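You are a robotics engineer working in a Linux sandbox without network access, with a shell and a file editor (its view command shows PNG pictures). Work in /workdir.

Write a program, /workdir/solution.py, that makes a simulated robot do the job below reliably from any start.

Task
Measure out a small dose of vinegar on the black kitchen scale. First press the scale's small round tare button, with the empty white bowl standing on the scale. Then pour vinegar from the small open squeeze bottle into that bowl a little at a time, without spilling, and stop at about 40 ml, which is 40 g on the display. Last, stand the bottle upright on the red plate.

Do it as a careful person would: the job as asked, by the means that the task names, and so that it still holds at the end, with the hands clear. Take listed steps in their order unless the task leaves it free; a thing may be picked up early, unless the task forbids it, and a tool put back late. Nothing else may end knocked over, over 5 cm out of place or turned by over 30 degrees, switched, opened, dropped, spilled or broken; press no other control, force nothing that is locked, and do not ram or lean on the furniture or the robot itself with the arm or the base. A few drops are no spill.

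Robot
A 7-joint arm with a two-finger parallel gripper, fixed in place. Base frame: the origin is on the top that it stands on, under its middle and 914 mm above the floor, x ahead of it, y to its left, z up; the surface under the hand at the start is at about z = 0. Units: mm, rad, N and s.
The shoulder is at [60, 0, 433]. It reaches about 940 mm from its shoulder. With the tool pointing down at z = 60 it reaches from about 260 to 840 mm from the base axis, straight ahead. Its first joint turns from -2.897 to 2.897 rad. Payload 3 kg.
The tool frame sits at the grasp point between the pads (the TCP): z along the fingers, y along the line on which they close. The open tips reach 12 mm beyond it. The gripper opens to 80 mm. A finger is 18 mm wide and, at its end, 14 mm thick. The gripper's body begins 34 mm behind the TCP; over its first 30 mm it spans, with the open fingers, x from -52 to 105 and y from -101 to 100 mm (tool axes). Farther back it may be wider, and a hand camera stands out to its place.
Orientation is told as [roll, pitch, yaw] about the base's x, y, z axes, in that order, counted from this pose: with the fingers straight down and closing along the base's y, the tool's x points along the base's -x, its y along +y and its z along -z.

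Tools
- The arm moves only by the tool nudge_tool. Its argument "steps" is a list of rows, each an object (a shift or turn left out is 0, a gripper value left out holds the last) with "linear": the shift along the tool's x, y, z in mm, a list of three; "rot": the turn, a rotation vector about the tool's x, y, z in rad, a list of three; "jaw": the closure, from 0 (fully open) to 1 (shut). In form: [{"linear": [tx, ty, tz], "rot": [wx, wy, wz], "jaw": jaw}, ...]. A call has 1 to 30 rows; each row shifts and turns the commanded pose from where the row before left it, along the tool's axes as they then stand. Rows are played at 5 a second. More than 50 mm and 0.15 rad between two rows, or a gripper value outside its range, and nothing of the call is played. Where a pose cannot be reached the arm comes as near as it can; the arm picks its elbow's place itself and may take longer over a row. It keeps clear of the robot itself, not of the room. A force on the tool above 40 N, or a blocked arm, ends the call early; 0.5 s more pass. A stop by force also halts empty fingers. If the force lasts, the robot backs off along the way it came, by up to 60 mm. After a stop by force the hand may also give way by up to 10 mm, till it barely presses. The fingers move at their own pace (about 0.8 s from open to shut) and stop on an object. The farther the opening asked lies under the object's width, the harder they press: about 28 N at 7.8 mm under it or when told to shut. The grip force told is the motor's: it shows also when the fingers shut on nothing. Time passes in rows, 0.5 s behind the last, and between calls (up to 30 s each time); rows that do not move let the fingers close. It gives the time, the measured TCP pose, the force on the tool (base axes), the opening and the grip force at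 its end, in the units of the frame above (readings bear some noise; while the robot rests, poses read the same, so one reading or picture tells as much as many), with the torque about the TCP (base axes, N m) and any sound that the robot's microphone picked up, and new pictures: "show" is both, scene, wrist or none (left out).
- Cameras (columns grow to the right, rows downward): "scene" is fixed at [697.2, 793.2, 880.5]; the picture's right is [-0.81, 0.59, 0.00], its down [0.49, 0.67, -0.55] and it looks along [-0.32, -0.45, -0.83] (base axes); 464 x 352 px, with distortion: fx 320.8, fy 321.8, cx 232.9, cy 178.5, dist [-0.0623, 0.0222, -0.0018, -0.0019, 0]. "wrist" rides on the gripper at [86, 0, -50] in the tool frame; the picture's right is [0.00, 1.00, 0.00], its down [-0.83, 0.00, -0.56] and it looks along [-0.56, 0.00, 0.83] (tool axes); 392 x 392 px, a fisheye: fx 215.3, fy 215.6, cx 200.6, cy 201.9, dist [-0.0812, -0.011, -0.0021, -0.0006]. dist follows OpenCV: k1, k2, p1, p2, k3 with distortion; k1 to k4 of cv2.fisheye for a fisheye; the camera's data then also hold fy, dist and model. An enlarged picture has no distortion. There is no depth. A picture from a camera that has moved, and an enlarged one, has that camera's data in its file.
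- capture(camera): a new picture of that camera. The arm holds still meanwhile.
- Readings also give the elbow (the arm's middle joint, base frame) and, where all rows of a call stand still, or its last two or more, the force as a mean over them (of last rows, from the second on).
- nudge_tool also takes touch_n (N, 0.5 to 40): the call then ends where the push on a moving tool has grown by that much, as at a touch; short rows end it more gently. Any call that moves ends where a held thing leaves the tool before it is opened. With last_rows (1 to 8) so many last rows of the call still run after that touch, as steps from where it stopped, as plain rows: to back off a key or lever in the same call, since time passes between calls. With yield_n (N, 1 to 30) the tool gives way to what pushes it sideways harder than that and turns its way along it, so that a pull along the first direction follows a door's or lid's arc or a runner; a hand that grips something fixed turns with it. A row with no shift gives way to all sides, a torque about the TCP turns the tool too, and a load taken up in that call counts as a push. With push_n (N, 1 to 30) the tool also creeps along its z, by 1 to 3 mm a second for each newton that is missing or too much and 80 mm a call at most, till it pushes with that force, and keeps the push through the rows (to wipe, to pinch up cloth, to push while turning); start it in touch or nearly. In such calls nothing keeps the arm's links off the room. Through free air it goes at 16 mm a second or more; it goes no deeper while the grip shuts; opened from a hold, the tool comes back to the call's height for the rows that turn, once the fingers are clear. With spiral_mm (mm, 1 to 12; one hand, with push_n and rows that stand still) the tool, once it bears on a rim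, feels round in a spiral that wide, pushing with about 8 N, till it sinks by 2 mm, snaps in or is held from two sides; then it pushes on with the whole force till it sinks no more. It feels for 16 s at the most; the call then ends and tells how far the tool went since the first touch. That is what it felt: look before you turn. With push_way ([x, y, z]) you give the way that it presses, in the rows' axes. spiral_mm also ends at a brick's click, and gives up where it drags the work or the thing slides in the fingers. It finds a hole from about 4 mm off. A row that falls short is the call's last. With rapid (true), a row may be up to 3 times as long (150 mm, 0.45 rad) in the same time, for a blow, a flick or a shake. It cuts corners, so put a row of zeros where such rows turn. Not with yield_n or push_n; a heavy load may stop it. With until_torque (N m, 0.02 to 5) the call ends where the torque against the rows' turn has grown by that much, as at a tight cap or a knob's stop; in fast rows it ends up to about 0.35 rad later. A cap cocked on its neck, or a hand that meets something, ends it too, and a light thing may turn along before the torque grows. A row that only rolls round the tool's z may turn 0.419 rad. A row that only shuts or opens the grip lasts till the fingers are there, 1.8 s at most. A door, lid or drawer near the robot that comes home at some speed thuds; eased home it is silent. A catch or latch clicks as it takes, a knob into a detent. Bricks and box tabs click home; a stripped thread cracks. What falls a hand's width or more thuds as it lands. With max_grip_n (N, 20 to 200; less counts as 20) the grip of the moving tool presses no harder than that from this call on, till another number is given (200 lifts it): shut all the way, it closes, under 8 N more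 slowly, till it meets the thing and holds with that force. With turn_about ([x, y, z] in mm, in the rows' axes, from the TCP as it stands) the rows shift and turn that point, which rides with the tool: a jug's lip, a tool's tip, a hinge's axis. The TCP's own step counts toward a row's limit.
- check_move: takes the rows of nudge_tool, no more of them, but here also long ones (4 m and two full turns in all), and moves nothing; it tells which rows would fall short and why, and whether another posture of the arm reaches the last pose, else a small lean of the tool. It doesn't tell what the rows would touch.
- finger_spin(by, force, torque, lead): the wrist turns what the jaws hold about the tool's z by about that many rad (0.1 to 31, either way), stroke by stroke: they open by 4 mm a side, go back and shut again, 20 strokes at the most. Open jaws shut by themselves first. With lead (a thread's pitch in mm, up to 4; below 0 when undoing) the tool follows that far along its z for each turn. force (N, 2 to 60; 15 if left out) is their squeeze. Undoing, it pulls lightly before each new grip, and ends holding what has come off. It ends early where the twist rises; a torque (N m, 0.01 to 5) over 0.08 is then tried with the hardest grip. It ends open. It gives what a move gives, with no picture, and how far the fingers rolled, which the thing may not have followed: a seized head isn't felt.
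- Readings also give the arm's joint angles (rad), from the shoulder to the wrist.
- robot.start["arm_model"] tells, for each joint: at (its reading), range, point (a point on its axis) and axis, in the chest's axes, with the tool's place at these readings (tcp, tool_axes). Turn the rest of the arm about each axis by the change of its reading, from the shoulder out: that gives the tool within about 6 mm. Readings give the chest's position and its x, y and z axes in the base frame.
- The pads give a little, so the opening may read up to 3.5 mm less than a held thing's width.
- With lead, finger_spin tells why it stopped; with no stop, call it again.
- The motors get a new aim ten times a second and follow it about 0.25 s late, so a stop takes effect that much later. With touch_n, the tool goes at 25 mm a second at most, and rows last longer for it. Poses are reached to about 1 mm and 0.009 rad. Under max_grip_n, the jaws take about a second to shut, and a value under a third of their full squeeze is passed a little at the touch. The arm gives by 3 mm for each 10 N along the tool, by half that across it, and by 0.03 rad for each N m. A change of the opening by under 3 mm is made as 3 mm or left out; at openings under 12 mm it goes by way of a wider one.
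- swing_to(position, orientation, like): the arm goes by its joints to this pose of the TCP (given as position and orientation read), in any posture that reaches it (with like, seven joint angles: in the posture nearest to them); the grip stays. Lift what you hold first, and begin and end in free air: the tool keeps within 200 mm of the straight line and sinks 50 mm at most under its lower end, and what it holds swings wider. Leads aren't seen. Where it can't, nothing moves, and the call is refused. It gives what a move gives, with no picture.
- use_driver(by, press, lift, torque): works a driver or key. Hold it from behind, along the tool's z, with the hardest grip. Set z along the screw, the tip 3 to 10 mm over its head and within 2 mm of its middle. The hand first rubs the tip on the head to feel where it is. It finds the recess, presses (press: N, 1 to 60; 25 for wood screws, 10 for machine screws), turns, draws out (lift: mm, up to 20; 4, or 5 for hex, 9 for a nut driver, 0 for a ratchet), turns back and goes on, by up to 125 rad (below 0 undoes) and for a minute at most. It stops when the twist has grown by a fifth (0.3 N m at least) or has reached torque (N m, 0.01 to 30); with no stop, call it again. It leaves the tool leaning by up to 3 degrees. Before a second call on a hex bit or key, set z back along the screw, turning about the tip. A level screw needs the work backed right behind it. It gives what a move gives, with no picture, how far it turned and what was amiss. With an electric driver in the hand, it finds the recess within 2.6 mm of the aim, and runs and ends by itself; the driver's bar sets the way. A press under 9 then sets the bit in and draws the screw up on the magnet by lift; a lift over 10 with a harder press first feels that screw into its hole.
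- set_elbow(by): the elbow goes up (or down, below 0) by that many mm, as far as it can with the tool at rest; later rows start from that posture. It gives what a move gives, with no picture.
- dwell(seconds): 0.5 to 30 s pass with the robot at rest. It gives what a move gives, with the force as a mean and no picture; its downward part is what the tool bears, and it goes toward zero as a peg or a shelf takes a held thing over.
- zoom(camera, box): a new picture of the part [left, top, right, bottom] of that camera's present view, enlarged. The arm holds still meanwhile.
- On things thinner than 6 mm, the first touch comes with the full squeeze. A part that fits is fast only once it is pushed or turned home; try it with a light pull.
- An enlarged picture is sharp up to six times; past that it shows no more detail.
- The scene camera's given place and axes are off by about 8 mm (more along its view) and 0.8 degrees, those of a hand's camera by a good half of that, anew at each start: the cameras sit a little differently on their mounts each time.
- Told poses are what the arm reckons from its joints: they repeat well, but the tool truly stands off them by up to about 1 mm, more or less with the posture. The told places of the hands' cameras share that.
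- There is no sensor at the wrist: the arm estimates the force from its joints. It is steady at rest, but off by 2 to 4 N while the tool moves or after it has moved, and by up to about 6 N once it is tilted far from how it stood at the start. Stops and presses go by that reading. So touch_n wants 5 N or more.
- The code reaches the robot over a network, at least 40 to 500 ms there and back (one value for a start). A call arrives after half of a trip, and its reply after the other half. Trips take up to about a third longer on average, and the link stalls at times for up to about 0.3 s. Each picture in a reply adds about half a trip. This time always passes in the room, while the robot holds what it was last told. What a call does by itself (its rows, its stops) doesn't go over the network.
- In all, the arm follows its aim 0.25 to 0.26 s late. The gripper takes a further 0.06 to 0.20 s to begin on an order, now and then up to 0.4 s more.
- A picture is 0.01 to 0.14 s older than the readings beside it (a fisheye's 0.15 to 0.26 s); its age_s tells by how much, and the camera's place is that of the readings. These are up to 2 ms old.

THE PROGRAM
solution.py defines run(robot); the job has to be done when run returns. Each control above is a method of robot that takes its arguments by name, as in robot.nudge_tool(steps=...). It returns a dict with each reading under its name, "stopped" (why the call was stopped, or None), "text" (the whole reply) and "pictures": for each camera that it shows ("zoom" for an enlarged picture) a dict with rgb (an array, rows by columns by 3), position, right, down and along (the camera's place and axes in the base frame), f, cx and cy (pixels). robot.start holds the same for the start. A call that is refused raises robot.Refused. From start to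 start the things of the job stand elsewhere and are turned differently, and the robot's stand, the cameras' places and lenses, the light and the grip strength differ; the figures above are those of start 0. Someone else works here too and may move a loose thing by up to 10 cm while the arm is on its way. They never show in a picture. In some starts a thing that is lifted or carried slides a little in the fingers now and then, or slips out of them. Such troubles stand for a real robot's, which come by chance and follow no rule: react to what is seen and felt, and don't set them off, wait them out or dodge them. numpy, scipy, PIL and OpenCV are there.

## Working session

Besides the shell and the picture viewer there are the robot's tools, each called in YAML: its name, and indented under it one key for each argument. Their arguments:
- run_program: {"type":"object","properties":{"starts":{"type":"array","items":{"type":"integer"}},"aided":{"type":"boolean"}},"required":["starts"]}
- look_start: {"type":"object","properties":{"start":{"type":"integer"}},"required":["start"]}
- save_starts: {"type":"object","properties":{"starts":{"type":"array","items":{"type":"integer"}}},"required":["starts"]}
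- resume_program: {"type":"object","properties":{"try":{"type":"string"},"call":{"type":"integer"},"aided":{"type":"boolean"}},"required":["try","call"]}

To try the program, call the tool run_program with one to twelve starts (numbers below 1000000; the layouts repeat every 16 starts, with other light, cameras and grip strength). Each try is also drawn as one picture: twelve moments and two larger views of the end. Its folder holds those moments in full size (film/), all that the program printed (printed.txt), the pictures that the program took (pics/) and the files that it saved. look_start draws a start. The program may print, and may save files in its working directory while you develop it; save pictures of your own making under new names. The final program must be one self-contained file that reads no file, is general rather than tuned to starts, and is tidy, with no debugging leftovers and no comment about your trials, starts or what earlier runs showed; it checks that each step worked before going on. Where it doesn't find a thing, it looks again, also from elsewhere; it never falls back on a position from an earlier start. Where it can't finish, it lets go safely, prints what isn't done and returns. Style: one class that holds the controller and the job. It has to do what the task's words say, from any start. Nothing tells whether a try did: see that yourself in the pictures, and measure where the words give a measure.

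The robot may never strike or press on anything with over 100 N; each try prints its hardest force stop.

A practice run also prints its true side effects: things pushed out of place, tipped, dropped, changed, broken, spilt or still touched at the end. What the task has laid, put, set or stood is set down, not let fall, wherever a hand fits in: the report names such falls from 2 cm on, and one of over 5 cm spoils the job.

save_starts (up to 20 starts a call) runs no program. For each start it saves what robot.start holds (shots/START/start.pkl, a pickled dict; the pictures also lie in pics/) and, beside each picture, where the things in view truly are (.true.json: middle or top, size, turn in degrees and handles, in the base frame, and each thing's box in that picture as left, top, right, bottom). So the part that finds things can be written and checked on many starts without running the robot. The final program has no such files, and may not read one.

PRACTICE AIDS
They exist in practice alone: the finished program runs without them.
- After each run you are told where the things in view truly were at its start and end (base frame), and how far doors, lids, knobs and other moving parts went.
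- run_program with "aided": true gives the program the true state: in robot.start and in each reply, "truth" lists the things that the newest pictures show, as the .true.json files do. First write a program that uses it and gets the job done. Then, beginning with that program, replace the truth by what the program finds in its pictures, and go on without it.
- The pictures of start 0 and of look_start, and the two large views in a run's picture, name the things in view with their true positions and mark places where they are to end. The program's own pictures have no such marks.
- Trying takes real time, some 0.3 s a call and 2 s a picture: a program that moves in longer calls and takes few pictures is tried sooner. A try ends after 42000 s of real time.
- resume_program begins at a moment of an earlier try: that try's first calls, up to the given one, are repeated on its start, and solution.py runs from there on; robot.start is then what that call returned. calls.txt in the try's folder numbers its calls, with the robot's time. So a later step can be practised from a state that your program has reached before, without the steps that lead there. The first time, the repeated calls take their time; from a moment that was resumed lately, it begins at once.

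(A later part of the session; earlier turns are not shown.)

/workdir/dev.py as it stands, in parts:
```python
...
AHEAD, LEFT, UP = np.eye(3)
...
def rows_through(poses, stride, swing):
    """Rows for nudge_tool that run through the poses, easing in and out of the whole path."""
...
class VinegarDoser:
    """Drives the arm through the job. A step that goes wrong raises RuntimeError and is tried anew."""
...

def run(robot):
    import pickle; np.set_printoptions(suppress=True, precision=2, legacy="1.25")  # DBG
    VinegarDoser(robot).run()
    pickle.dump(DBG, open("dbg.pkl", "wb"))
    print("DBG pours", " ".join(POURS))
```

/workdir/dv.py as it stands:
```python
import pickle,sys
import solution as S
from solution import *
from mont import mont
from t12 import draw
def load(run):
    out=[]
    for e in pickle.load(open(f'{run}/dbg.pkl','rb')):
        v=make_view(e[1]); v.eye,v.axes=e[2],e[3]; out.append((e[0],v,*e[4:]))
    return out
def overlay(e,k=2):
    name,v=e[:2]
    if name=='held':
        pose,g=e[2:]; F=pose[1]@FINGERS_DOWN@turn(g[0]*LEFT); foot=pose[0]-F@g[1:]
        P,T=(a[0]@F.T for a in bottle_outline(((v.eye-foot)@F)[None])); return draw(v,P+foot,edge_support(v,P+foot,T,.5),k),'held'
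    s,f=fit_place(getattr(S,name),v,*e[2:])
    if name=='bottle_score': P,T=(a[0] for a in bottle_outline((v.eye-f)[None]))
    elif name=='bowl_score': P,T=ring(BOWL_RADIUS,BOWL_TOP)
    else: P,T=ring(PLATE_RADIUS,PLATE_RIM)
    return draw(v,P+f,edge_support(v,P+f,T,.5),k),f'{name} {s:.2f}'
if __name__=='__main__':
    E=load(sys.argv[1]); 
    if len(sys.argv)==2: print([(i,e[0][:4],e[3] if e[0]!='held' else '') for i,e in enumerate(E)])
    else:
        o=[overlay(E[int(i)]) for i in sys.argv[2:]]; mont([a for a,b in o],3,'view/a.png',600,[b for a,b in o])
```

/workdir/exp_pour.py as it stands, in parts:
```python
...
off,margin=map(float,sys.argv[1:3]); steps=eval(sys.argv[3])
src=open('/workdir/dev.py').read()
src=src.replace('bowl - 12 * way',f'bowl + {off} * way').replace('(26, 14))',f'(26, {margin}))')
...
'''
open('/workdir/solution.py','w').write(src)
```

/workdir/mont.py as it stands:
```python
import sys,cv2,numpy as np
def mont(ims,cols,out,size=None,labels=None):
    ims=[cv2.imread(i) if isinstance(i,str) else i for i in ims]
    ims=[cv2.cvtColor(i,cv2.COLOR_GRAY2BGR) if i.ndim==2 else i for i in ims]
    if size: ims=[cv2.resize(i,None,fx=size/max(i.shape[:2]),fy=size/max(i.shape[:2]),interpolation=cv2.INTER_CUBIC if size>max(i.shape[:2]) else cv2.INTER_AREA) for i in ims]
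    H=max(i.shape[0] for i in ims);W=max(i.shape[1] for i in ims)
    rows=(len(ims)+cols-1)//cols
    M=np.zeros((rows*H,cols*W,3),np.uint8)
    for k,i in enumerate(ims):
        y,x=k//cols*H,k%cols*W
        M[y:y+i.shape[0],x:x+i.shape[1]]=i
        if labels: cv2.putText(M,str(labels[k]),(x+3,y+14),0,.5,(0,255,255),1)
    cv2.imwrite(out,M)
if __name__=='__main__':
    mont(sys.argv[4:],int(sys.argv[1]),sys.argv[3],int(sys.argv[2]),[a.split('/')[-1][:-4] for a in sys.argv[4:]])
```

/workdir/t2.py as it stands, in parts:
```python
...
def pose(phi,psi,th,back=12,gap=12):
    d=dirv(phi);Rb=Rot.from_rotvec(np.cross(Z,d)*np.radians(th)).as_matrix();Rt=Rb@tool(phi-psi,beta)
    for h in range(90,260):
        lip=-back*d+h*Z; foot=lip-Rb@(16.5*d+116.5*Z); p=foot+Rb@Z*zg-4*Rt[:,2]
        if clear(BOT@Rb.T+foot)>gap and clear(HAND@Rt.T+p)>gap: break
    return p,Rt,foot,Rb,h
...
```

run_program:
  starts: [2,15,16,17,18,19,20,21,22,23]
  aided: true

```text
start 2: the program ran to its end; ended at 231 s after 168 calls; force stops 0; side effects: none; picture: runs/016_start2/film.png
truly, at the start (base frame, mm): kitchen scale tare button middle [667.0, 593.0, 19.0], slid to -0.0 (shut 0.0, open 2.0); vinegar squeeze bottle middle [634.0, 429.0, 58.0], turned 146.0 degrees; small white bowl middle [552.0, 620.0, 46.0], turned 45.0 degrees; red side plate middle [325.0, 251.0, 14.0], turned 106.0 degrees
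truly, at the end (base frame, mm): kitchen scale tare button middle [667.0, 593.0, 19.0], slid to -0.0 (shut 0.0, open 2.0); vinegar squeeze bottle middle [323.0, 253.0, 63.0], turned 153.0 degrees; small white bowl middle [552.0, 620.0, 46.0], turned 45.0 degrees; red side plate middle [325.0, 251.0, 14.0], turned 106.0 degrees
truly, parts that move: kitchen scale tare button slides from 0 (shut) to 2 (open) mm: -0 at the start, -0 to 1.4 on the way, -0 at the end; dial turns from 0 (shut) to 355 (open) degrees: 0 at the start, 0 to 0 on the way, 0 at the end; pan unit top drawer slides from 0 (shut) to 460 (open) mm: 0 at the start, 0 to 0 on the way, 0 at the end; induction plate heat dial turns from 210 (shut) to 0 (open) degrees: 210 at the start, 210 to 210 on the way, 210 at the end
DBG plate [328. 256.   0.] [0.95]
DBG bottle scene 24 0.25 [ -47.2 -232.4    0. ]
DBG bottle scene 24 0.62 [640.4 437.8   0. ]
DBG scale 0.9 0.6 [0.87, 0.35] [540. 612.   0.] [630.4 550.    0. ] 47.5
DBG display 1.0 [628.9 554.5   0. ] 48.8 1.06
DBG display 0.99 [627.8 548.9   0. ] 48.8 1.06
DBG display 1.0 [631.2 548.1   0. ] 48.8 1.06
DBG calib [ -6.97  -2.51  12.67   0.13  -0.1    0.08 630.41 551.28  48.76] 0.1 0.25
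DBG bowl 0.82 [554.2  619.16   0.  ]
DBG bottle wrist 30 0.8 [634.4 429.1   0. ]
DBG room -50 -9
DBG room 42 32
DBG press [-0.3  1.4 -2.7] click [-1.0, -0.4, 3.4]
The scale is tared.
DBG bottle wrist 30 0.79 [634.4 428.4   0. ]
DBG plate 0.53 [325. 254.   0.]
DBG bottle wrist 30 0.79 [634.8 429.5   0. ]
DBG bottle wrist 3 0.66 [634.8 428.8   0. ]
DBG grip 70 47.7 27.5
DBG move [636. 425. 193.] 17.0 0.4 stopped in row 9: the held thing left the tool; th [-0.01, 0.977, 0.637, 1.6, 0.536, 0.667, -1.93] [-0.6, 0.4, 2.0]
Trouble: the bottle has left the fingers
DBG bottle wrist 30 0.81 [640.  426.5   0. ]
DBG plate 0.54 [325. 254.   0.]
DBG bottle wrist 30 0.8 [640.4 427.2   0. ]
DBG bottle wrist 3 0.61 [640.4 427.2   0. ]
DBG grip 70 48.0 28.3
   DBG truth [-5.5  0.1 82.8] 0 0.2
DBG bowl 0.86 [553.7  617.16   0.  ]
   DBG truth [-5.3  0.3 82.8] 0 0.2
DBG sight plate 0.82 [324. 252.   0.]
   DBG truth [-6.2 -0.1 82.5] 0 0.2
DBG sight plate 0.75 [324. 250.   0.]
   DBG truth [-5.9 -0.5 82.3] 0 0.2
DBG set down [-0.2 -0.   0.2]
DBG bottle wrist 30 0.68 [324.  250.9   5. ]
DBG sight plate 0.85 [327. 251.   0.]
Done: 39 g are in the bowl and the bottle stands on the plate.
DBG pours 84.0/4 86.0/11 88.0/20 90.0/29 91.4/36 91.7/39

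start 15: the program ran to its end; ended at 175 s after 151 calls; force stops 0; side effects: none; picture: runs/016_start15/film.png
truly, at the start (base frame, mm): kitchen scale tare button middle [631.0, 628.0, 19.0], slid to -0.0 (shut 0.0, open 2.0); vinegar squeeze bottle middle [371.0, 419.0, 58.0], turned 27.0 degrees; small white bowl middle [517.0, 655.0, 46.0], turned 45.0 degrees; red side plate middle [252.0, 281.0, 14.0], turned 163.0 degrees; kitchen tongs middle [-140.0, 524.0, 98.0], turned 45.0 degrees; kitchen tongs arm middle [-162.0, 537.0, 98.0], turned to -0.0 degrees (shut 0.0, open 7.0); dial middle [325.0, 721.0, 48.0], turned to 0.0 degrees (shut 0.0, open 355.0); lid middle [223.0, 873.0, 264.0], turned 45.0 degrees
truly, at the end (base frame, mm): kitchen scale tare button middle [631.0, 629.0, 19.0], slid to -0.0 (shut 0.0, open 2.0); vinegar squeeze bottle middle [251.0, 280.0, 63.0], turned 29.0 degrees; small white bowl middle [517.0, 655.0, 46.0], turned 45.0 degrees; red side plate middle [252.0, 281.0, 14.0], turned 163.0 degrees
truly, parts that move: kitchen scale tare button slides from 0 (shut) to 2 (open) mm: -0 at the start, -0 to 1.2 on the way, -0 at the end; kitchen tongs arm turns from 0 (shut) to 7 (open) degrees: -0 at the start, -0 to -0 on the way, -0 at the end; dial turns from 0 (shut) to 355 (open) degrees: 0 at the start, 0 to 0 on the way, 0 at the end; pan unit top drawer slides from 0 (shut) to 460 (open) mm: 0 at the start, 0 to 0 on the way, 0 at the end; induction plate heat dial turns from 210 (shut) to 0 (open) degrees: 210 at the start, 210 to 210 on the way, 210 at the end
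DBG plate [244. 300.   0.] [0.99]
DBG bottle scene 24 0.58 [363.8 434.1   0. ]
DBG scale 0.73 0.65 [0.94, 0.33] [508. 652.   0.] [584.4 587.5   0. ] 48.4
DBG display 0.98 [586.3 588.6   0. ] 49.2 0.9700000000000001
DBG display 0.99 [594.2 579.2   0. ] 49.2 0.9700000000000001
DBG display 0.98 [601.7 585.6   0. ] 49.1 1.0
DBG calib [ -2.32  -5.84  -3.14   0.03  -0.13   0.09 594.62 588.31  48.87] 0.14 0.31
DBG bowl 0.75 [518.77 655.53   0.  ]
DBG bottle wrist 30 0.62 [370.9 420.2   0. ]
DBG room -50 181
DBG press [ 0.3  1.3 -1.7] click [1.1, -0.1, 3.8]
The scale is tared.
DBG bottle wrist 30 0.53 [371.6 419.5   0. ]
DBG plate 0.9 [251. 282.   0.]
DBG bottle wrist 30 0.56 [370.5 421.8   0. ]
DBG bottle wrist 3 0.6 [371.6 420.6   0. ]
DBG grip 70 49.1 25.0
   DBG truth [-2.5 -0.7 83.1] 0 0.2
DBG bowl 0.85 [517.27 655.03   0.  ]
   DBG truth [-2.6 -0.6 81.8] 0 0.1
DBG sight plate 0.84 [251. 282.   0.]
   DBG truth [-2.8 -0.1 82.9] 0 0.2
DBG sight plate 0.74 [250. 284.   0.]
   DBG truth [-2.8 -0.3 82.2] 0 0.2
DBG set down [-0.5  0.3 -0.4]
DBG bottle wrist 30 0.67 [251.8 280.1   5. ]
DBG sight plate 0.86 [252. 283.   0.]
Done: 41 g are in the bowl and the bottle stands on the plate.
DBG pours 88.0/9 90.0/18 92.0/27 93.8/34 94.2/38 94.5/41

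start 16: the program ran to its end; ended at 241 s after 148 calls; force stops 0; side effects: none; picture: runs/016_start16/film.png
truly, at the start (base frame, mm): kitchen scale tare button middle [631.0, 628.0, 19.0], slid to -0.0 (shut 0.0, open 2.0); vinegar squeeze bottle middle [551.0, 414.0, 58.0], turned 133.0 degrees; small white bowl middle [517.0, 655.0, 46.0], turned 45.0 degrees; red side plate middle [342.0, 326.0, 14.0], turned -175.0 degrees
truly, at the end (base frame, mm): kitchen scale tare button middle [631.0, 628.0, 19.0], slid to -0.0 (shut 0.0, open 2.0); vinegar squeeze bottle middle [341.0, 331.0, 63.0], turned 141.0 degrees; small white bowl middle [517.0, 655.0, 46.0], turned 45.0 degrees; red side plate middle [342.0, 326.0, 14.0], turned -175.0 degrees
truly, parts that move: kitchen scale tare button slides from 0 (shut) to 2 (open) mm: -0 at the start, -0 to 1.5 on the way, -0 at the end; dial turns from 0 (shut) to 355 (open) degrees: 0 at the start, 0 to 0 on the way, 0 at the end; pan unit top drawer slides from 0 (shut) to 460 (open) mm: 0 at the start, 0 to 0 on the way, 0 at the end; induction plate heat dial turns from 210 (shut) to 0 (open) degrees: 210 at the start, 210 to 210 on the way, 210 at the end
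DBG plate [344. 324.   0.] [1.]
DBG bottle scene 24 0.57 [552.8 409.2   0. ]
DBG scale 0.58 0.64 [0.87, 0.36] [516. 648.   0.] [606.4 586.5   0. ] 47.5
DBG display 1.0 [601.9 588.7   0. ] 48.8 1.06
DBG display 1.0 [593.3 597.    0. ] 49.5 1.06
DBG display 1.0 [588.1 589.9   0. ] 49.5 1.03
DBG calib [ -1.83   4.01   8.44  -0.13   0.29  -0.17 594.94 588.13  49.45] 0.13 0.35
DBG bowl 0.7 [521.9  652.54   0.  ]
DBG bottle wrist 30 0.71 [550.5 414.9   0. ]
DBG room -50 44
DBG press [-0.1  0.3 -3.3] click [-1.2, -2.6, 3.0]
The scale is tared.
DBG bottle wrist 30 0.72 [550.5 415.6   0. ]
DBG plate 0.99 [345. 327.   0.]
DBG bottle wrist 30 0.73 [550.5 413.4   0. ]
DBG bottle wrist 3 0.58 [550.5 415.2   0. ]
DBG grip 70 49.4 24.6
   DBG truth [-5.3  0.9 83.4] 0 0.3
DBG bowl 0.83 [518.4  656.04   0.  ]
   DBG truth [-5.7  0.6 82.2] 0 0.5
DBG sight plate 0.86 [342. 330.   0.]
   DBG truth [-6.7  0.4 83.7] 1 0.3
DBG sight plate 0.77 [341. 331.   0.]
   DBG truth [-5.5 -0.3 83.4] 1 0.3
DBG set down [-0.5 -0.3  1. ]
DBG bottle wrist 30 0.73 [341.2 333.8   5. ]
DBG sight plate 0.85 [344. 329.   0.]
Done: 41 g are in the bowl and the bottle stands on the plate.
DBG pours 84.0/5 86.0/13 88.0/21 90.0/30 91.2/37 91.5/41

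start 17: the program ran to its end; ended at 273 s after 162 calls; force stops 0; side effects: none; picture: runs/016_start17/film.png
truly, at the start (base frame, mm): kitchen scale tare button middle [631.0, 629.0, 19.0], slid to -0.0 (shut 0.0, open 2.0); vinegar squeeze bottle middle [384.0, 456.0, 58.0], turned -170.0 degrees; small white bowl middle [517.0, 655.0, 46.0], turned 45.0 degrees; red side plate middle [113.0, 352.0, 14.0], turned -170.0 degrees
truly, at the end (base frame, mm): kitchen scale tare button middle [631.0, 629.0, 19.0], slid to -0.0 (shut 0.0, open 2.0); vinegar squeeze bottle middle [114.0, 354.0, 63.0], turned -137.0 degrees; small white bowl middle [517.0, 655.0, 46.0], turned 45.0 degrees; red side plate middle [113.0, 352.0, 14.0], turned -170.0 degrees
truly, parts that move: kitchen scale tare button slides from 0 (shut) to 2 (open) mm: -0 at the start, -0 to 1.8 on the way, -0 at the end; dial turns from 0 (shut) to 355 (open) degrees: 0 at the start, 0 to 0 on the way, 0 at the end; pan unit top drawer slides from 0 (shut) to 460 (open) mm: 0 at the start, 0 to 0 on the way, 0 at the end; induction plate heat dial turns from 210 (shut) to 0 (open) degrees: 210 at the start, 210 to 210 on the way, 210 at the end; kitchen tongs arm turns from 0 (shut) to 7 (open) degrees: -0 at the start, -0 to -0 on the way, -0 at the end
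DBG plate [100. 368.   0.] [0.92]
DBG bottle scene 24 0.63 [372.5 467.4   0. ]
DBG scale 0.9 0.63 [0.89, 0.35] [516. 648.   0.] [594.5 575.8   0. ] 47.8
DBG display 0.99 [591.2 579.9   0. ] 49.2 1.03
DBG display 0.99 [602.  582.2   0. ] 48.5 1.03
DBG display 1.0 [600.2 592.7   0. ] 49.2 1.06
DBG calib [-13.15   1.33   8.01  -0.04  -0.02  -0.07 595.25 586.73  48.99] 0.08 0.21
DBG bowl 0.68 [519.27 653.29   0.  ]
DBG bottle wrist 30 0.65 [383.  455.8   0. ]
DBG room -50 162
DBG press [ 0.3  1.2 -3. ] click [-1.6, -2.8, 4.8]
The scale is tared.
DBG bottle wrist 30 0.62 [383.  454.6   0. ]
DBG plate 0.77 [115. 350.   0.]
DBG bottle wrist 30 0.61 [383.  456.5   0. ]
DBG bottle wrist 3 0.61 [384.5 455.8   0. ]
DBG grip 70 48.3 30.5
DBG move [386. 452. 193.] 62.8 0.3 stopped in row 6: the held thing left the tool; th [-0.269, 1.105, 0.969, 2.21, -0.049, 0.304, -1.719] [-1.2, -0.6, -1.5]
Trouble: the bottle has left the fingers
DBG bottle wrist 30 0.67 [382.6 454.6   0. ]
DBG plate 0.77 [116. 351.   0.]
DBG bottle wrist 30 0.66 [382.6 455.4   0. ]
DBG bottle wrist 3 0.56 [384.1 453.9   0. ]
DBG grip 70 47.4 31.0
   DBG truth [-2.9  0.4 81.5] 0 0.1
DBG bowl 0.86 [517.77 653.29   0.  ]
   DBG truth [-3.9  0.3 82.4] 0 0.1
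DBG sight plate 0.73 [113. 353.   0.]
   DBG truth [-3.9  0.5 82.8] 1 0.2
DBG sight plate 0.72 [111. 353.   0.]
   DBG truth [-4.4 -0.7 82.6] 1 0.2
DBG set down [-0.3  0.4  0.2]
DBG bottle wrist 30 0.74 [111.9 353.8   5. ]
DBG sight plate 0.87 [114. 352.   0.]
Done: 40 g are in the bowl and the bottle stands on the plate.
DBG pours 84.0/5 86.0/10 88.0/20 90.0/28 91.6/36 91.9/40

start 18: the program ran to its end; ended at 255 s after 158 calls; force stops 0; side effects: none; picture: runs/016_start18/film.png
truly, at the start (base frame, mm): kitchen scale tare button middle [667.0, 593.0, 19.0], slid to -0.0 (shut 0.0, open 2.0); vinegar squeeze bottle middle [634.0, 429.0, 58.0], turned 146.0 degrees; small white bowl middle [552.0, 620.0, 46.0], turned 45.0 degrees; red side plate middle [325.0, 251.0, 14.0], turned 106.0 degrees
truly, at the end (base frame, mm): kitchen scale tare button middle [667.0, 593.0, 19.0], slid to -0.0 (shut 0.0, open 2.0); vinegar squeeze bottle middle [329.0, 253.0, 63.0], turned 151.0 degrees; small white bowl middle [552.0, 620.0, 46.0], turned 45.0 degrees; red side plate middle [325.0, 251.0, 14.0], turned 106.0 degrees
truly, parts that move: kitchen scale tare button slides from 0 (shut) to 2 (open) mm: -0 at the start, -0 to 2 on the way, -0 at the end; dial turns from 0 (shut) to 355 (open) degrees: 0 at the start, 0 to 0 on the way, 0 at the end; pan unit top drawer slides from 0 (shut) to 460 (open) mm: 0 at the start, 0 to 0 on the way, 0 at the end; induction plate heat dial turns from 210 (shut) to 0 (open) degrees: 210 at the start, 210 to 210 on the way, 210 at the end
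DBG plate [328. 248.   0.] [0.99]
DBG bottle scene 24 0.71 [635.6 426.2   0. ]
DBG scale 0.85 0.69 [0.91, 0.34] [552. 620.   0.] [631.  553.9   0. ] 48.6
DBG display 0.99 [631.8 554.3   0. ] 49.3 1.0
DBG display 1.0 [629.1 554.6   0. ] 49.3 1.0
DBG display 0.99 [628.8 552.    0. ] 49.3 1.0
DBG calib [  3.35  -0.25  -1.75  -0.06  -0.02  -0.03 630.34 552.78  49.26] 0.08 0.16
DBG bowl 0.68 [555.03 618.47   0.  ]
DBG bottle wrist 30 0.85 [633.8 430.4   0. ]
DBG room -50 -9
DBG room 42 33
DBG press [-0.7 -0.4 -2.9] click [0.5, -0.4, 3.1]
The scale is tared.
DBG bottle wrist 30 0.82 [633.8 430.4   0. ]
DBG plate 0.65 [332. 255.   0.]
DBG bottle wrist 30 0.81 [633.4 430.8   0. ]
DBG bottle wrist 3 0.66 [633.  433.4   0. ]
DBG grip 70 47.9 27.0
   DBG truth [-2.7  0.3 82.8] 0 0.1
DBG bowl 0.81 [554.53 621.97   0.  ]
   DBG truth [-2.8 -0.5 83. ] 0 0.3
DBG sight plate 0.97 [327. 256.   0.]
   DBG truth [-3.1 -0.5 83.2] 0 0.1
DBG sight plate 0.78 [324. 256.   0.]
   DBG truth [-2.8  0.2 82.6] 0 0.1
DBG set down [ 0.8 -0.7  0.5]
DBG bottle wrist 30 0.79 [328.1 254.5   5. ]
DBG sight plate 0.85 [324. 253.   0.]
Done: 40 g are in the bowl and the bottle stands on the plate.
DBG pours 86.0/6 88.0/13 90.0/21 92.0/29 93.4/35 93.7/38 94.0/40

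start 19: the program ran to its end; ended at 193 s after 172 calls; force stops 0; side effects: none; picture: runs/016_start19/film.png
truly, at the start (base frame, mm): kitchen scale tare button middle [631.0, 628.0, 19.0], slid to -0.0 (shut 0.0, open 2.0); vinegar squeeze bottle middle [453.0, 344.0, 58.0], turned -42.0 degrees; small white bowl middle [517.0, 655.0, 46.0], turned 45.0 degrees; red side plate middle [241.0, 439.0, 14.0], turned 68.0 degrees
truly, at the end (base frame, mm): kitchen scale tare button middle [631.0, 628.0, 19.0], slid to -0.0 (shut 0.0, open 2.0); vinegar squeeze bottle middle [243.0, 443.0, 63.0], turned -15.0 degrees; small white bowl middle [517.0, 655.0, 46.0], turned 45.0 degrees; red side plate middle [241.0, 439.0, 14.0], turned 68.0 degrees; dial middle [325.0, 721.0, 48.0], turned to 0.0 degrees (shut 0.0, open 355.0); kitchen scale middle [530.0, 643.0, 9.0], turned 49.0 degrees; kitchen timer middle [325.0, 721.0, 17.0], turned 35.0 degrees
truly, parts that move: kitchen scale tare button slides from 0 (shut) to 2 (open) mm: -0 at the start, -0 to 1.3 on the way, -0 at the end; dial turns from 0 (shut) to 355 (open) degrees: 0 at the start, 0 to 0 on the way, 0 at the end; pan unit top drawer slides from 0 (shut) to 460 (open) mm: 0 at the start, 0 to 0 on the way, 0 at the end; induction plate heat dial turns from 210 (shut) to 0 (open) degrees: 210 at the start, 210 to 210 on the way, 210 at the end; kitchen tongs arm turns from 0 (shut) to 7 (open) degrees: -0 at the start, -0 to -0 on the way, -0 at the end
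DBG plate [244. 436.   0.] [0.98]
DBG bottle scene 24 0.54 [458. 341.   0.]
DBG bottle scene 24 0.17 [165.1 842.2   0. ]
DBG bottle scene 24 0.2 [330.1 706.5   0. ]
DBG bottle scene 24 0.18 [201.  808.6   0. ]
DBG bottle scene 24 0.2 [303.4 466.6   0. ]
DBG scale 0.7 0.61 [0.93, 0.34] [512. 648.   0.] [593.  585.9   0. ] 48.6
DBG display 0.99 [594.5 586.6   0. ] 49.3 0.9700000000000001
DBG display 0.99 [596.4 584.8   0. ] 49.3 0.9700000000000001
DBG display 0.97 [596.8 588.1   0. ] 49.3 0.9700000000000001
DBG calib [  1.98   0.96  -2.97   0.36  -0.31   0.07 595.71 587.27  49.33] 0.32 0.53
DBG bowl 0.73 [519.81 652.85   0.  ]
DBG bottle wrist 30 0.7 [453.1 344.4   0. ]
DBG room -50 154
DBG press [ 0.5  0.3 -2.7] click [-0.8, -1.8, 3.8]
The scale is tared.
DBG bottle wrist 30 0.67 [452.8 344.8   0. ]
DBG plate 0.91 [245. 437.   0.]
DBG bottle wrist 30 0.69 [452.8 345.5   0. ]
DBG bottle wrist 3 0.52 [452.8 346.2   0. ]
DBG grip 70 48.9 25.7
   DBG truth [-4.4  0.5 83. ] 0 0.4
DBG bowl 0.87 [519.81 656.35   0.  ]
   DBG truth [-4.1  0.8 82.7] 1 0.5
DBG held 0.59 [43.1 -4.6  0.  84.9] 48.9 114.7
   DBG truth [-4.8  0.5 82.5] 78 78.0
DBG held 0.67 [49.1 -5.4  0.4 83.4] 48.8 133.1
   DBG truth [-4.4  0.7 83. ] 80 79.8
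DBG sight plate 0.97 [242. 443.   0.]
   DBG truth [-4.4  0.2 82.7] 2 1.0
DBG sight plate 0.75 [240. 443.   0.]
   DBG truth [-4.3  0.4 82.7] 2 1.1
DBG set down [1.  0.2 0.1]
DBG bottle wrist 30 0.7 [242.4 443.8   5. ]
DBG sight plate 0.84 [244. 442.   0.]
Done: 40 g are in the bowl and the bottle stands on the plate.
DBG pours 88.0/10 84.0/13 86.0/21 94.0/32 94.8/36 95.1/40

start 20: the program ran to its end; ended at 215 s after 190 calls; force stops 0; side effects: none; picture: runs/016_start20/film.png
truly, at the start (base frame, mm): kitchen scale tare button middle [561.0, 558.0, 19.0], slid to -0.0 (shut 0.0, open 2.0); vinegar squeeze bottle middle [347.0, 273.0, 58.0], turned -37.0 degrees; small white bowl middle [446.0, 584.0, 46.0], turned 45.0 degrees; red side plate middle [64.0, 329.0, 14.0], turned 109.0 degrees; kitchen scale middle [460.0, 573.0, 9.0], turned 49.0 degrees
truly, at the end (base frame, mm): kitchen scale tare button middle [561.0, 558.0, 19.0], slid to -0.0 (shut 0.0, open 2.0); vinegar squeeze bottle middle [62.0, 330.0, 63.0], turned 15.0 degrees; small white bowl middle [446.0, 584.0, 46.0], turned 45.0 degrees; red side plate middle [64.0, 329.0, 14.0], turned 109.0 degrees; dial middle [255.0, 650.0, 48.0], turned to 0.0 degrees (shut 0.0, open 355.0); kitchen timer middle [255.0, 650.0, 17.0], turned 35.0 degrees; kitchen tongs middle [-211.0, 453.0, 98.0], turned 45.0 degrees
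truly, parts that move: kitchen scale tare button slides from 0 (shut) to 2 (open) mm: -0 at the start, -0 to 1.8 on the way, -0 at the end; dial turns from 0 (shut) to 355 (open) degrees: 0 at the start, 0 to 0 on the way, 0 at the end; pan unit top drawer slides from 0 (shut) to 460 (open) mm: 0 at the start, 0 to 0 on the way, 0 at the end; induction plate heat dial turns from 210 (shut) to 0 (open) degrees: 210 at the start, 210 to 210 on the way, 210 at the end; kitchen tongs arm turns from 0 (shut) to 7 (open) degrees: -0 at the start, -0 to -0 on the way, -0 at the end
DBG plate [ 60. 332.   0.] [0.91]
DBG bottle scene 24 0.78 [345.4 281.1   0. ]
DBG scale 0.74 0.74 [0.92, 0.35] [440. 580.   0.] [521.  512.4   0. ] 47.6
DBG display 0.99 [520.3 514.3   0. ] 48.4 1.0
DBG display 0.99 [525.5 513.1   0. ] 49.1 1.0
DBG display 0.96 [526.6 516.9   0. ] 49.0 1.03
DBG calib [ -4.01  -1.76   1.96  -0.25  -0.13   0.04 523.55 516.3   48.69] 0.15 0.28
DBG bowl 0.71 [449.92 582.77   0.  ]
DBG bottle wrist 30 0.57 [345.4 271.8   0. ]
DBG room -50 180
DBG press [-0.5  0.7 -3.1] click [1.1, -3.1, 2.3]
The scale is tared.
DBG bottle wrist 30 0.57 [345.8 272.9   0. ]
DBG plate 0.59 [ 66. 330.   0.]
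DBG bottle wrist 30 0.58 [345.8 272.5   0. ]
DBG bottle wrist 3 0.55 [345.  272.9   0. ]
DBG grip 70 48.5 25.0
   DBG truth [-4.  -0.4 82.6] 0 0.2
DBG bowl 0.81 [447.42 583.27   0.  ]
   DBG truth [-5.4  0.2 82.9] 1 0.1
DBG held 0.63 [46.9 -8.8 -0.4 84.1] 47.2 114.4
   DBG truth [-9.  -0.3 85.6] 76 78.1
DBG held 0.63 [41.6 -8.   0.  84.9] 47.2 170.7
   DBG truth [-11.3   0.1  85.6] 82 87.6
DBG sight plate 0.75 [ 61. 330.   0.]
DBG held 0.6 [ 43.9 -12.1  -0.8  89.8] 47.2 199.2
   DBG truth [-11.5  -0.   88.2] 0 6.5
DBG sight plate 0.73 [ 60. 330.   0.]
   DBG truth [-11.1   0.4  89.4] 2 4.5
DBG set down [-0.2 -0.   0.7]
DBG bottle wrist 30 0.75 [ 60.2 330.    5. ]
DBG sight plate 0.87 [ 64. 330.   0.]
Done: 40 g are in the bowl and the bottle stands on the plate.
DBG pours 88.0/8 86.0/10 88.0/14 90.0/21 92.0/29 93.4/29 96.2/34 96.6/38 92.4/40

start 21: the program ran to its end; ended at 186 s after 143 calls; force stops 0; side effects: none; picture: runs/016_start21/film.png
truly, at the start (base frame, mm): kitchen scale tare button middle [841.0, -2.0, 19.0], slid to -0.0 (shut 0.0, open 2.0); vinegar squeeze bottle middle [460.0, -6.0, 58.0], turned 43.0 degrees; small white bowl middle [779.0, 98.0, 46.0], turned 0.0 degrees; red side plate middle [471.0, 165.0, 14.0], turned -175.0 degrees; lid middle [725.0, 460.0, 264.0], turned 0.0 degrees; dial middle [690.0, 280.0, 48.0], turned to 0.0 degrees (shut 0.0, open 355.0); kitchen timer middle [690.0, 280.0, 17.0], turned -10.0 degrees; frying oil bottle middle [725.0, 460.0, 134.0], turned 0.0 degrees
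truly, at the end (base frame, mm): kitchen scale tare button middle [841.0, -2.0, 19.0], slid to -0.0 (shut 0.0, open 2.0); vinegar squeeze bottle middle [472.0, 164.0, 63.0], turned 66.0 degrees; small white bowl middle [779.0, 98.0, 46.0], turned 0.0 degrees; red side plate middle [471.0, 165.0, 14.0], turned -175.0 degrees; dial middle [690.0, 280.0, 48.0], turned to 0.0 degrees (shut 0.0, open 355.0); kitchen scale middle [780.0, 80.0, 9.0], turned 4.0 degrees; kitchen timer middle [690.0, 280.0, 17.0], turned -10.0 degrees
truly, parts that move: kitchen scale tare button slides from 0 (shut) to 2 (open) mm: -0 at the start, -0 to 1 on the way, -0 at the end; dial turns from 0 (shut) to 355 (open) degrees: 0 at the start, 0 to 0 on the way, 0 at the end; pan unit top drawer slides from 0 (shut) to 460 (open) mm: 0 at the start, 0 to 0 on the way, 0 at the end; induction plate heat dial turns from 210 (shut) to 0 (open) degrees: 210 at the start, 210 to 210 on the way, 210 at the end; kitchen tongs arm turns from 0 (shut) to 7 (open) degrees: -0 at the start, -0 to -0 on the way, -0 at the end
DBG plate [476. 152.   0.] [1.]
DBG bottle scene 24 0.57 [462.9 -17.1   0. ]
DBG scale 0.57 0.71 [0.91, 0.36] [776. 100.   0.] [782.1  -6.8   0. ] 2.3
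DBG display 0.99 [783.2  -3.8   0. ] 3.7 1.03
DBG display 0.99 [783.9  -8.7   0. ] 3.7 1.03
DBG display 1.0 [786.6  -7.6   0. ] 3.7 1.03
DBG calib [ -3.96  -2.16   4.44  -0.27  -0.22   0.11 785.33  -5.75   3.77] 0.23 0.39
DBG bowl 0.74 [780.35  94.52   0.  ]
DBG bottle wrist 30 0.87 [460.2  -5.9   0. ]
DBG room -50 212
DBG press [ 0.9  0.5 -2.3] click [-0.6, -0.1, 3.9]
The scale is tared.
DBG bottle wrist 30 0.86 [459.9  -5.9   0. ]
DBG plate 0.75 [472. 165.   0.]
DBG bottle wrist 30 0.78 [459.9  -5.9   0. ]
DBG bottle wrist 3 0.57 [459.1  -7.    0. ]
DBG grip 70 49.3 23.1
   DBG truth [-4.2 -0.  84. ] 0 0.4
DBG bowl 0.86 [778.85  97.02   0.  ]
   DBG truth [-3.8  0.9 83. ] 0 0.3
DBG sight plate 0.82 [471. 166.   0.]
   DBG truth [-4.2 -0.1 84. ] 0 0.2
DBG sight plate 0.71 [470. 169.   0.]
   DBG truth [-4.4  0.3 83.2] 0 0.2
DBG set down [ 0.7 -0.7  1. ]
DBG bottle wrist 30 0.82 [471.4 165.6   5. ]
DBG sight plate 0.84 [472. 165.   0.]
Done: 39 g are in the bowl and the bottle stands on the plate.
DBG pours 86.0/9 88.0/18 90.0/26 92.0/34 92.4/39

start 22: the program ran to its end; ended at 183 s after 154 calls; force stops 0; side effects: none; picture: runs/016_start22/film.png
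truly, at the start (base frame, mm): kitchen scale tare button middle [631.0, 628.0, 19.0], slid to -0.0 (shut 0.0, open 2.0); vinegar squeeze bottle middle [529.0, 399.0, 58.0], turned 18.0 degrees; small white bowl middle [517.0, 655.0, 46.0], turned 45.0 degrees; red side plate middle [312.0, 309.0, 14.0], turned -26.0 degrees; dial middle [325.0, 721.0, 48.0], turned to 0.0 degrees (shut 0.0, open 355.0)
truly, at the end (base frame, mm): kitchen scale tare button middle [632.0, 629.0, 19.0], slid to -0.0 (shut 0.0, open 2.0); vinegar squeeze bottle middle [311.0, 308.0, 63.0], turned 28.0 degrees; small white bowl middle [517.0, 655.0, 46.0], turned 45.0 degrees; red side plate middle [312.0, 309.0, 14.0], turned -26.0 degrees
truly, parts that move: kitchen scale tare button slides from 0 (shut) to 2 (open) mm: -0 at the start, -0 to 1.4 on the way, -0 at the end; dial turns from 0 (shut) to 355 (open) degrees: 0 at the start, 0 to 0 on the way, 0 at the end; pan unit top drawer slides from 0 (shut) to 460 (open) mm: 0 at the start, 0 to 0 on the way, 0 at the end; induction plate heat dial turns from 210 (shut) to 0 (open) degrees: 210 at the start, 210 to 210 on the way, 210 at the end
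DBG plate [300. 304.   0.] [0.98]
DBG bottle scene 24 0.48 [522.8 396.    0. ]
DBG bottle scene 24 0.24 [158.4 840.5   0. ]
DBG bottle scene 24 0.2 [276.6 751.9   0. ]
DBG bottle scene 24 0.24 [176.4 813.6   0. ]
DBG bottle scene 24 0.26 [319.1 707.    0. ]
DBG scale 0.66 0.65 [0.89, 0.36] [524. 656.   0.] [601.4 585.    0. ] 47.5
DBG display 0.99 [599.2 587.2   0. ] 48.9 1.03
DBG display 0.99 [596.2 592.1   0. ] 48.9 1.03
DBG display 0.99 [592.8 589.5   0. ] 48.9 1.03
DBG calib [ -2.47   2.04   4.85  -0.17   0.22  -0.12 595.99 587.74  48.76] 0.16 0.36
DBG bowl 0.69 [519.78 654.62   0.  ]
DBG bottle wrist 30 0.5 [530.6 399.4   0. ]
DBG room -50 65
DBG press [ 0.4  1.1 -2.7] click [-0.6, 2.7, 2.2]
The scale is tared.
DBG bottle wrist 30 0.4 [529.9 398.2   0. ]
DBG bottle wrist 30 0.47 [530.4 398.6   0. ]
DBG plate 0.98 [313. 310.   0.]
DBG bottle wrist 30 0.48 [530.4 399.4   0. ]
DBG bottle wrist 3 0.49 [530.  399.8   0. ]
DBG grip 70 49.5 29.7
   DBG truth [-4.4 -0.2 81.6] 0 0.2
DBG bowl 0.82 [519.28 655.12   0.  ]
   DBG truth [-4.1 -0.6 81.5] 0 0.2
DBG sight plate 0.96 [312. 308.   0.]
   DBG truth [-4.2 -0.1 81.7] 0 0.1
DBG sight plate 0.74 [311. 314.   0.]
   DBG truth [-4.2 -0.5 81.4] 0 0.2
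DBG set down [-1.   0.1 -1.3]
DBG bottle wrist 30 0.67 [312.8 307.2   5. ]
DBG sight plate 0.85 [314. 308.   0.]
Done: 41 g are in the bowl and the bottle stands on the plate.
DBG pours 84.0/4 86.0/8 88.0/18 90.0/25 92.0/34 92.4/41

start 23: the program ran to its end; ended at 223 s after 148 calls; force stops 0; side effects: none; picture: runs/016_start23/film.png
truly, at the start (base frame, mm): kitchen scale tare button middle [631.0, 628.0, 19.0], slid to -0.0 (shut 0.0, open 2.0); vinegar squeeze bottle middle [434.0, 332.0, 58.0], turned 16.0 degrees; small white bowl middle [517.0, 655.0, 46.0], turned 45.0 degrees; red side plate middle [291.0, 493.0, 14.0], turned -178.0 degrees; kitchen tongs middle [-140.0, 524.0, 98.0], turned 45.0 degrees; dial middle [325.0, 721.0, 48.0], turned to 0.0 degrees (shut 0.0, open 355.0); lid middle [223.0, 873.0, 264.0], turned 45.0 degrees
truly, at the end (base frame, mm): kitchen scale tare button middle [632.0, 629.0, 19.0], slid to -0.0 (shut 0.0, open 2.0); vinegar squeeze bottle middle [290.0, 495.0, 63.0], turned 29.0 degrees; small white bowl middle [517.0, 655.0, 46.0], turned 45.0 degrees; red side plate middle [291.0, 493.0, 14.0], turned -178.0 degrees; kitchen scale middle [531.0, 643.0, 9.0], turned 49.0 degrees; dial middle [325.0, 721.0, 48.0], turned to 0.0 degrees (shut 0.0, open 355.0); kitchen timer middle [325.0, 721.0, 17.0], turned 35.0 degrees
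truly, parts that move: kitchen scale tare button slides from 0 (shut) to 2 (open) mm: -0 at the start, -0 to 1.2 on the way, -0 at the end; dial turns from 0 (shut) to 355 (open) degrees: 0 at the start, 0 to 0 on the way, 0 at the end; pan unit top drawer slides from 0 (shut) to 460 (open) mm: 0 at the start, 0 to 0 on the way, 0 at the end; induction plate heat dial turns from 210 (shut) to 0 (open) degrees: 210 at the start, 210 to 210 on the way, 210 at the end
DBG plate [296. 488.   0.] [1.]
DBG bottle scene 24 0.56 [439.6 325.8   0. ]
DBG scale 0.7 0.68 [0.9, 0.33] [520. 656.   0.] [601.4 589.5   0. ] 47.5
DBG display 0.99 [601.1 590.6   0. ] 49.5 1.03
DBG display 1.0 [593.2 595.9   0. ] 49.5 1.03
DBG display 0.99 [589.1 588.7   0. ] 49.6 1.0
DBG calib [  3.07   2.39   3.21  -0.21   0.04  -0.05 594.88 588.59  49.21] 0.06 0.17
DBG bowl 0.74 [519.12 655.34   0.  ]
DBG bottle wrist 30 0.72 [434.4 332.1   0. ]
DBG room -50 176
DBG press [ 0.8  0.9 -0.9] click [-1.8, -2.5, 2.4]
The scale is tared.
DBG bottle wrist 30 0.69 [434.  332.5   0. ]
DBG plate 0.81 [292. 490.   0.]
DBG bottle wrist 30 0.7 [434.  334.4   0. ]
DBG bottle wrist 3 0.66 [432.9 334.    0. ]
DBG grip 70 49.4 28.7
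   DBG truth [-2.5 -0.3 82.1] 0 0.1
DBG bowl 0.83 [518.12 656.84   0.  ]
   DBG truth [-2.8 -0.5 84.4] 1 0.2
DBG sight plate 0.97 [290. 497.   0.]
   DBG truth [-3.8 -0.8 83.9] 1 0.1
DBG sight plate 0.75 [288. 498.   0.]
   DBG truth [-4.3 -0.8 83.8] 1 0.1
DBG set down [-0.8  0.4  1.1]
DBG bottle wrist 30 0.67 [288.9 496.2   5. ]
DBG sight plate 0.84 [290. 494.   0.]
Done: 39 g are in the bowl and the bottle stands on the plate.
DBG pours 84.0/5 86.0/13 88.0/21 90.0/31 91.0/37 91.3/39
```

```bash
cd /workdir && sed -n '36,56p' runs/016_start2/calls.txt; grep -n "" runs/016_start17/calls.txt | sed -n '36,50p'
```

```text
36 69.0 s nudge_tool
37 69.2 s zoom
38 71.9 s nudge_tool
39 72.1 s zoom
40 76.7 s nudge_tool
41 79.2 s nudge_tool
42 81.5 s nudge_tool
43 83.6 s nudge_tool
44 85.5 s nudge_tool
45 87.6 s nudge_tool
46 87.8 s zoom
47 88.1 s capture
48 88.4 s check_move
49 90.1 s nudge_tool
50 90.3 s zoom
51 92.9 s nudge_tool
52 93.1 s zoom
53 97.7 s nudge_tool
54 100.4 s nudge_tool
55 103.5 s nudge_tool
56 103.7 s capture
36:36 79.2 s nudge_tool
37:37 81.3 s nudge_tool
38:38 83.3 s nudge_tool
39:39 85.7 s nudge_tool
40:40 87.8 s nudge_tool
41:41 90.2 s nudge_tool
42:42 90.6 s zoom
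43:43 91.4 s capture
44:44 92.1 s check_move
45:45 94.1 s nudge_tool
46:46 94.6 s zoom
47:47 97.6 s nudge_tool
48:48 98.0 s zoom
49:49 103.0 s nudge_tool
50:50 105.4 s nudge_tool
```

```bash
cd /workdir && cat > exp_slip.py <<'EOF'
src=open('/workdir/dev.py').read()
src=src[:src.index('def run(robot):')]+'''
def run(robot):
    d=VinegarDoser(robot)
    def show(r):
        b=[(t["centre"],t.get("tilt")) for t in r.get("truth",[]) if "vinegar" in t["name"]]
        print(r["clock"],r["position"],r["finger_gap"],r["finger_force"],r["contact_force"],r["stopped"],r.get("heard"),b)
    show(robot.start)
    rows=rows_through([d.pose,(d.pose[0]+110*UP,d.pose[1])],15,8); print([round(float(np.linalg.norm(r["linear"])),1) for r in rows])
    r=robot.nudge_tool(steps=rows,show="both"); show(r); print(r["text"][:900])
    r=robot.nudge_tool(steps=[{}],show="both"); show(r)
'''
open('/workdir/solution.py','w').write(src)
EOF
python3 exp_slip.py
```

```text
(no output)
```

resume_program:
  try: "016_start2"
  call: 41
  aided: true

```text
start 2: the program ran to its end; ended at 84 s after 4 calls; force stops 0; side effects: none; picture: runs/017_start2/film.png
truly, at the start (base frame, mm): kitchen scale tare button middle [667.0, 593.0, 19.0], slid to -0.0 (shut 0.0, open 2.0); vinegar squeeze bottle middle [634.0, 429.0, 58.0], turned 146.0 degrees; small white bowl middle [552.0, 620.0, 46.0], turned 45.0 degrees; red side plate middle [325.0, 251.0, 14.0], turned 106.0 degrees
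truly, at the end (base frame, mm): kitchen scale tare button middle [667.0, 593.0, 19.0], slid to -0.0 (shut 0.0, open 2.0); vinegar squeeze bottle middle [634.0, 432.0, 59.0], turned 132.0 degrees; small white bowl middle [552.0, 620.0, 46.0], turned 45.0 degrees; red side plate middle [325.0, 251.0, 14.0], turned 106.0 degrees; kitchen scale middle [566.0, 608.0, 9.0], turned 49.0 degrees; dial middle [361.0, 686.0, 48.0], turned to 0.0 degrees (shut 0.0, open 355.0); kitchen timer middle [361.0, 686.0, 17.0], turned 35.0 degrees; pan unit top drawer middle [626.0, 683.0, -184.0], slid to 0.0 (shut 0.0, open 460.0)
truly, parts that move: kitchen scale tare button slides from 0 (shut) to 2 (open) mm: -0 at the start, -0 to 1.4 on the way, -0 at the end; dial turns from 0 (shut) to 355 (open) degrees: 0 at the start, 0 to 0 on the way, 0 at the end; pan unit top drawer slides from 0 (shut) to 460 (open) mm: 0 at the start, 0 to 0 on the way, 0 at the end
79.2 [636.5, 424.6, 83.4] 47.7 27.3 [0.6, 1.0, 2.3] None None [([635.0, 429.0, 58.0], 0)]
[1.9, 5.5, 8.7, 11.4, 13.3, 14.2, 14.2, 13.3, 11.4, 8.7, 5.5, 1.9]
82.3 [636.8, 425.0, 175.1] 24.4 0.1 [0.3, 0.6, -0.6] stopped in row 9: the held thing left the tool; the commanded pose is now the measured one None [([634.0, 432.0, 59.0], 1)]
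clock: 82.3
position: [636.8, 425.0, 175.1]
orientation: [-0.009, -0.838, 1.873]
contact_force: [0.3, 0.6, -0.6]
moment: [0.03, 0.15, -0.07]
finger_gap: 24.4
finger_force: 0.1
joint angles: [-0.007, 0.981, 0.634, 1.593, 0.532, 0.67, -1.929]
elbow: [360.0, 47.0, 554.2]
joints allow a turn about the tool's z of: [4.189, -2.443]
chest position: [-0.0, 0.1, 432.9]
chest axes: [[1.0, 0.0, 0.0], [0.0, 1.0, 0.0], [0.0, 0.0, 1.0]]
stopped in row 9: the held thing left the tool; the commanded pose is now the measured one
83.3 [636.7, 424.9, 175.3] 0.0 27.6 [0.3, 0.6, 0.2] None None [([635.0, 432.0, 59.0], 1)]
```

```bash
cd /workdir && cp dev.py solution.py && python3 dv.py runs/016_start22 && python3 dv.py runs/016_start22 0 6 7 8 11 12
```

```text
[(0, 'bott', 24), (1, 'bott', 24), (2, 'bott', 24), (3, 'bott', 24), (4, 'bott', 24), (5, 'bowl', 40), (6, 'bott', 30), (7, 'bott', 30), (8, 'bott', 130), (9, 'bott', 30), (10, 'plat', 130), (11, 'bott', 30), (12, 'bott', 3), (13, 'held', ''), (14, 'bowl', 120), (15, 'held', ''), (16, 'held', ''), (17, 'held', ''), (18, 'held', ''), (19, 'held', ''), (20, 'held', ''), (21, 'held', ''), (22, 'plat', 130), (23, 'held', ''), (24, 'plat', 130), (25, 'held', ''), (26, 'bott', 30), (27, 'plat', 130)]
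```

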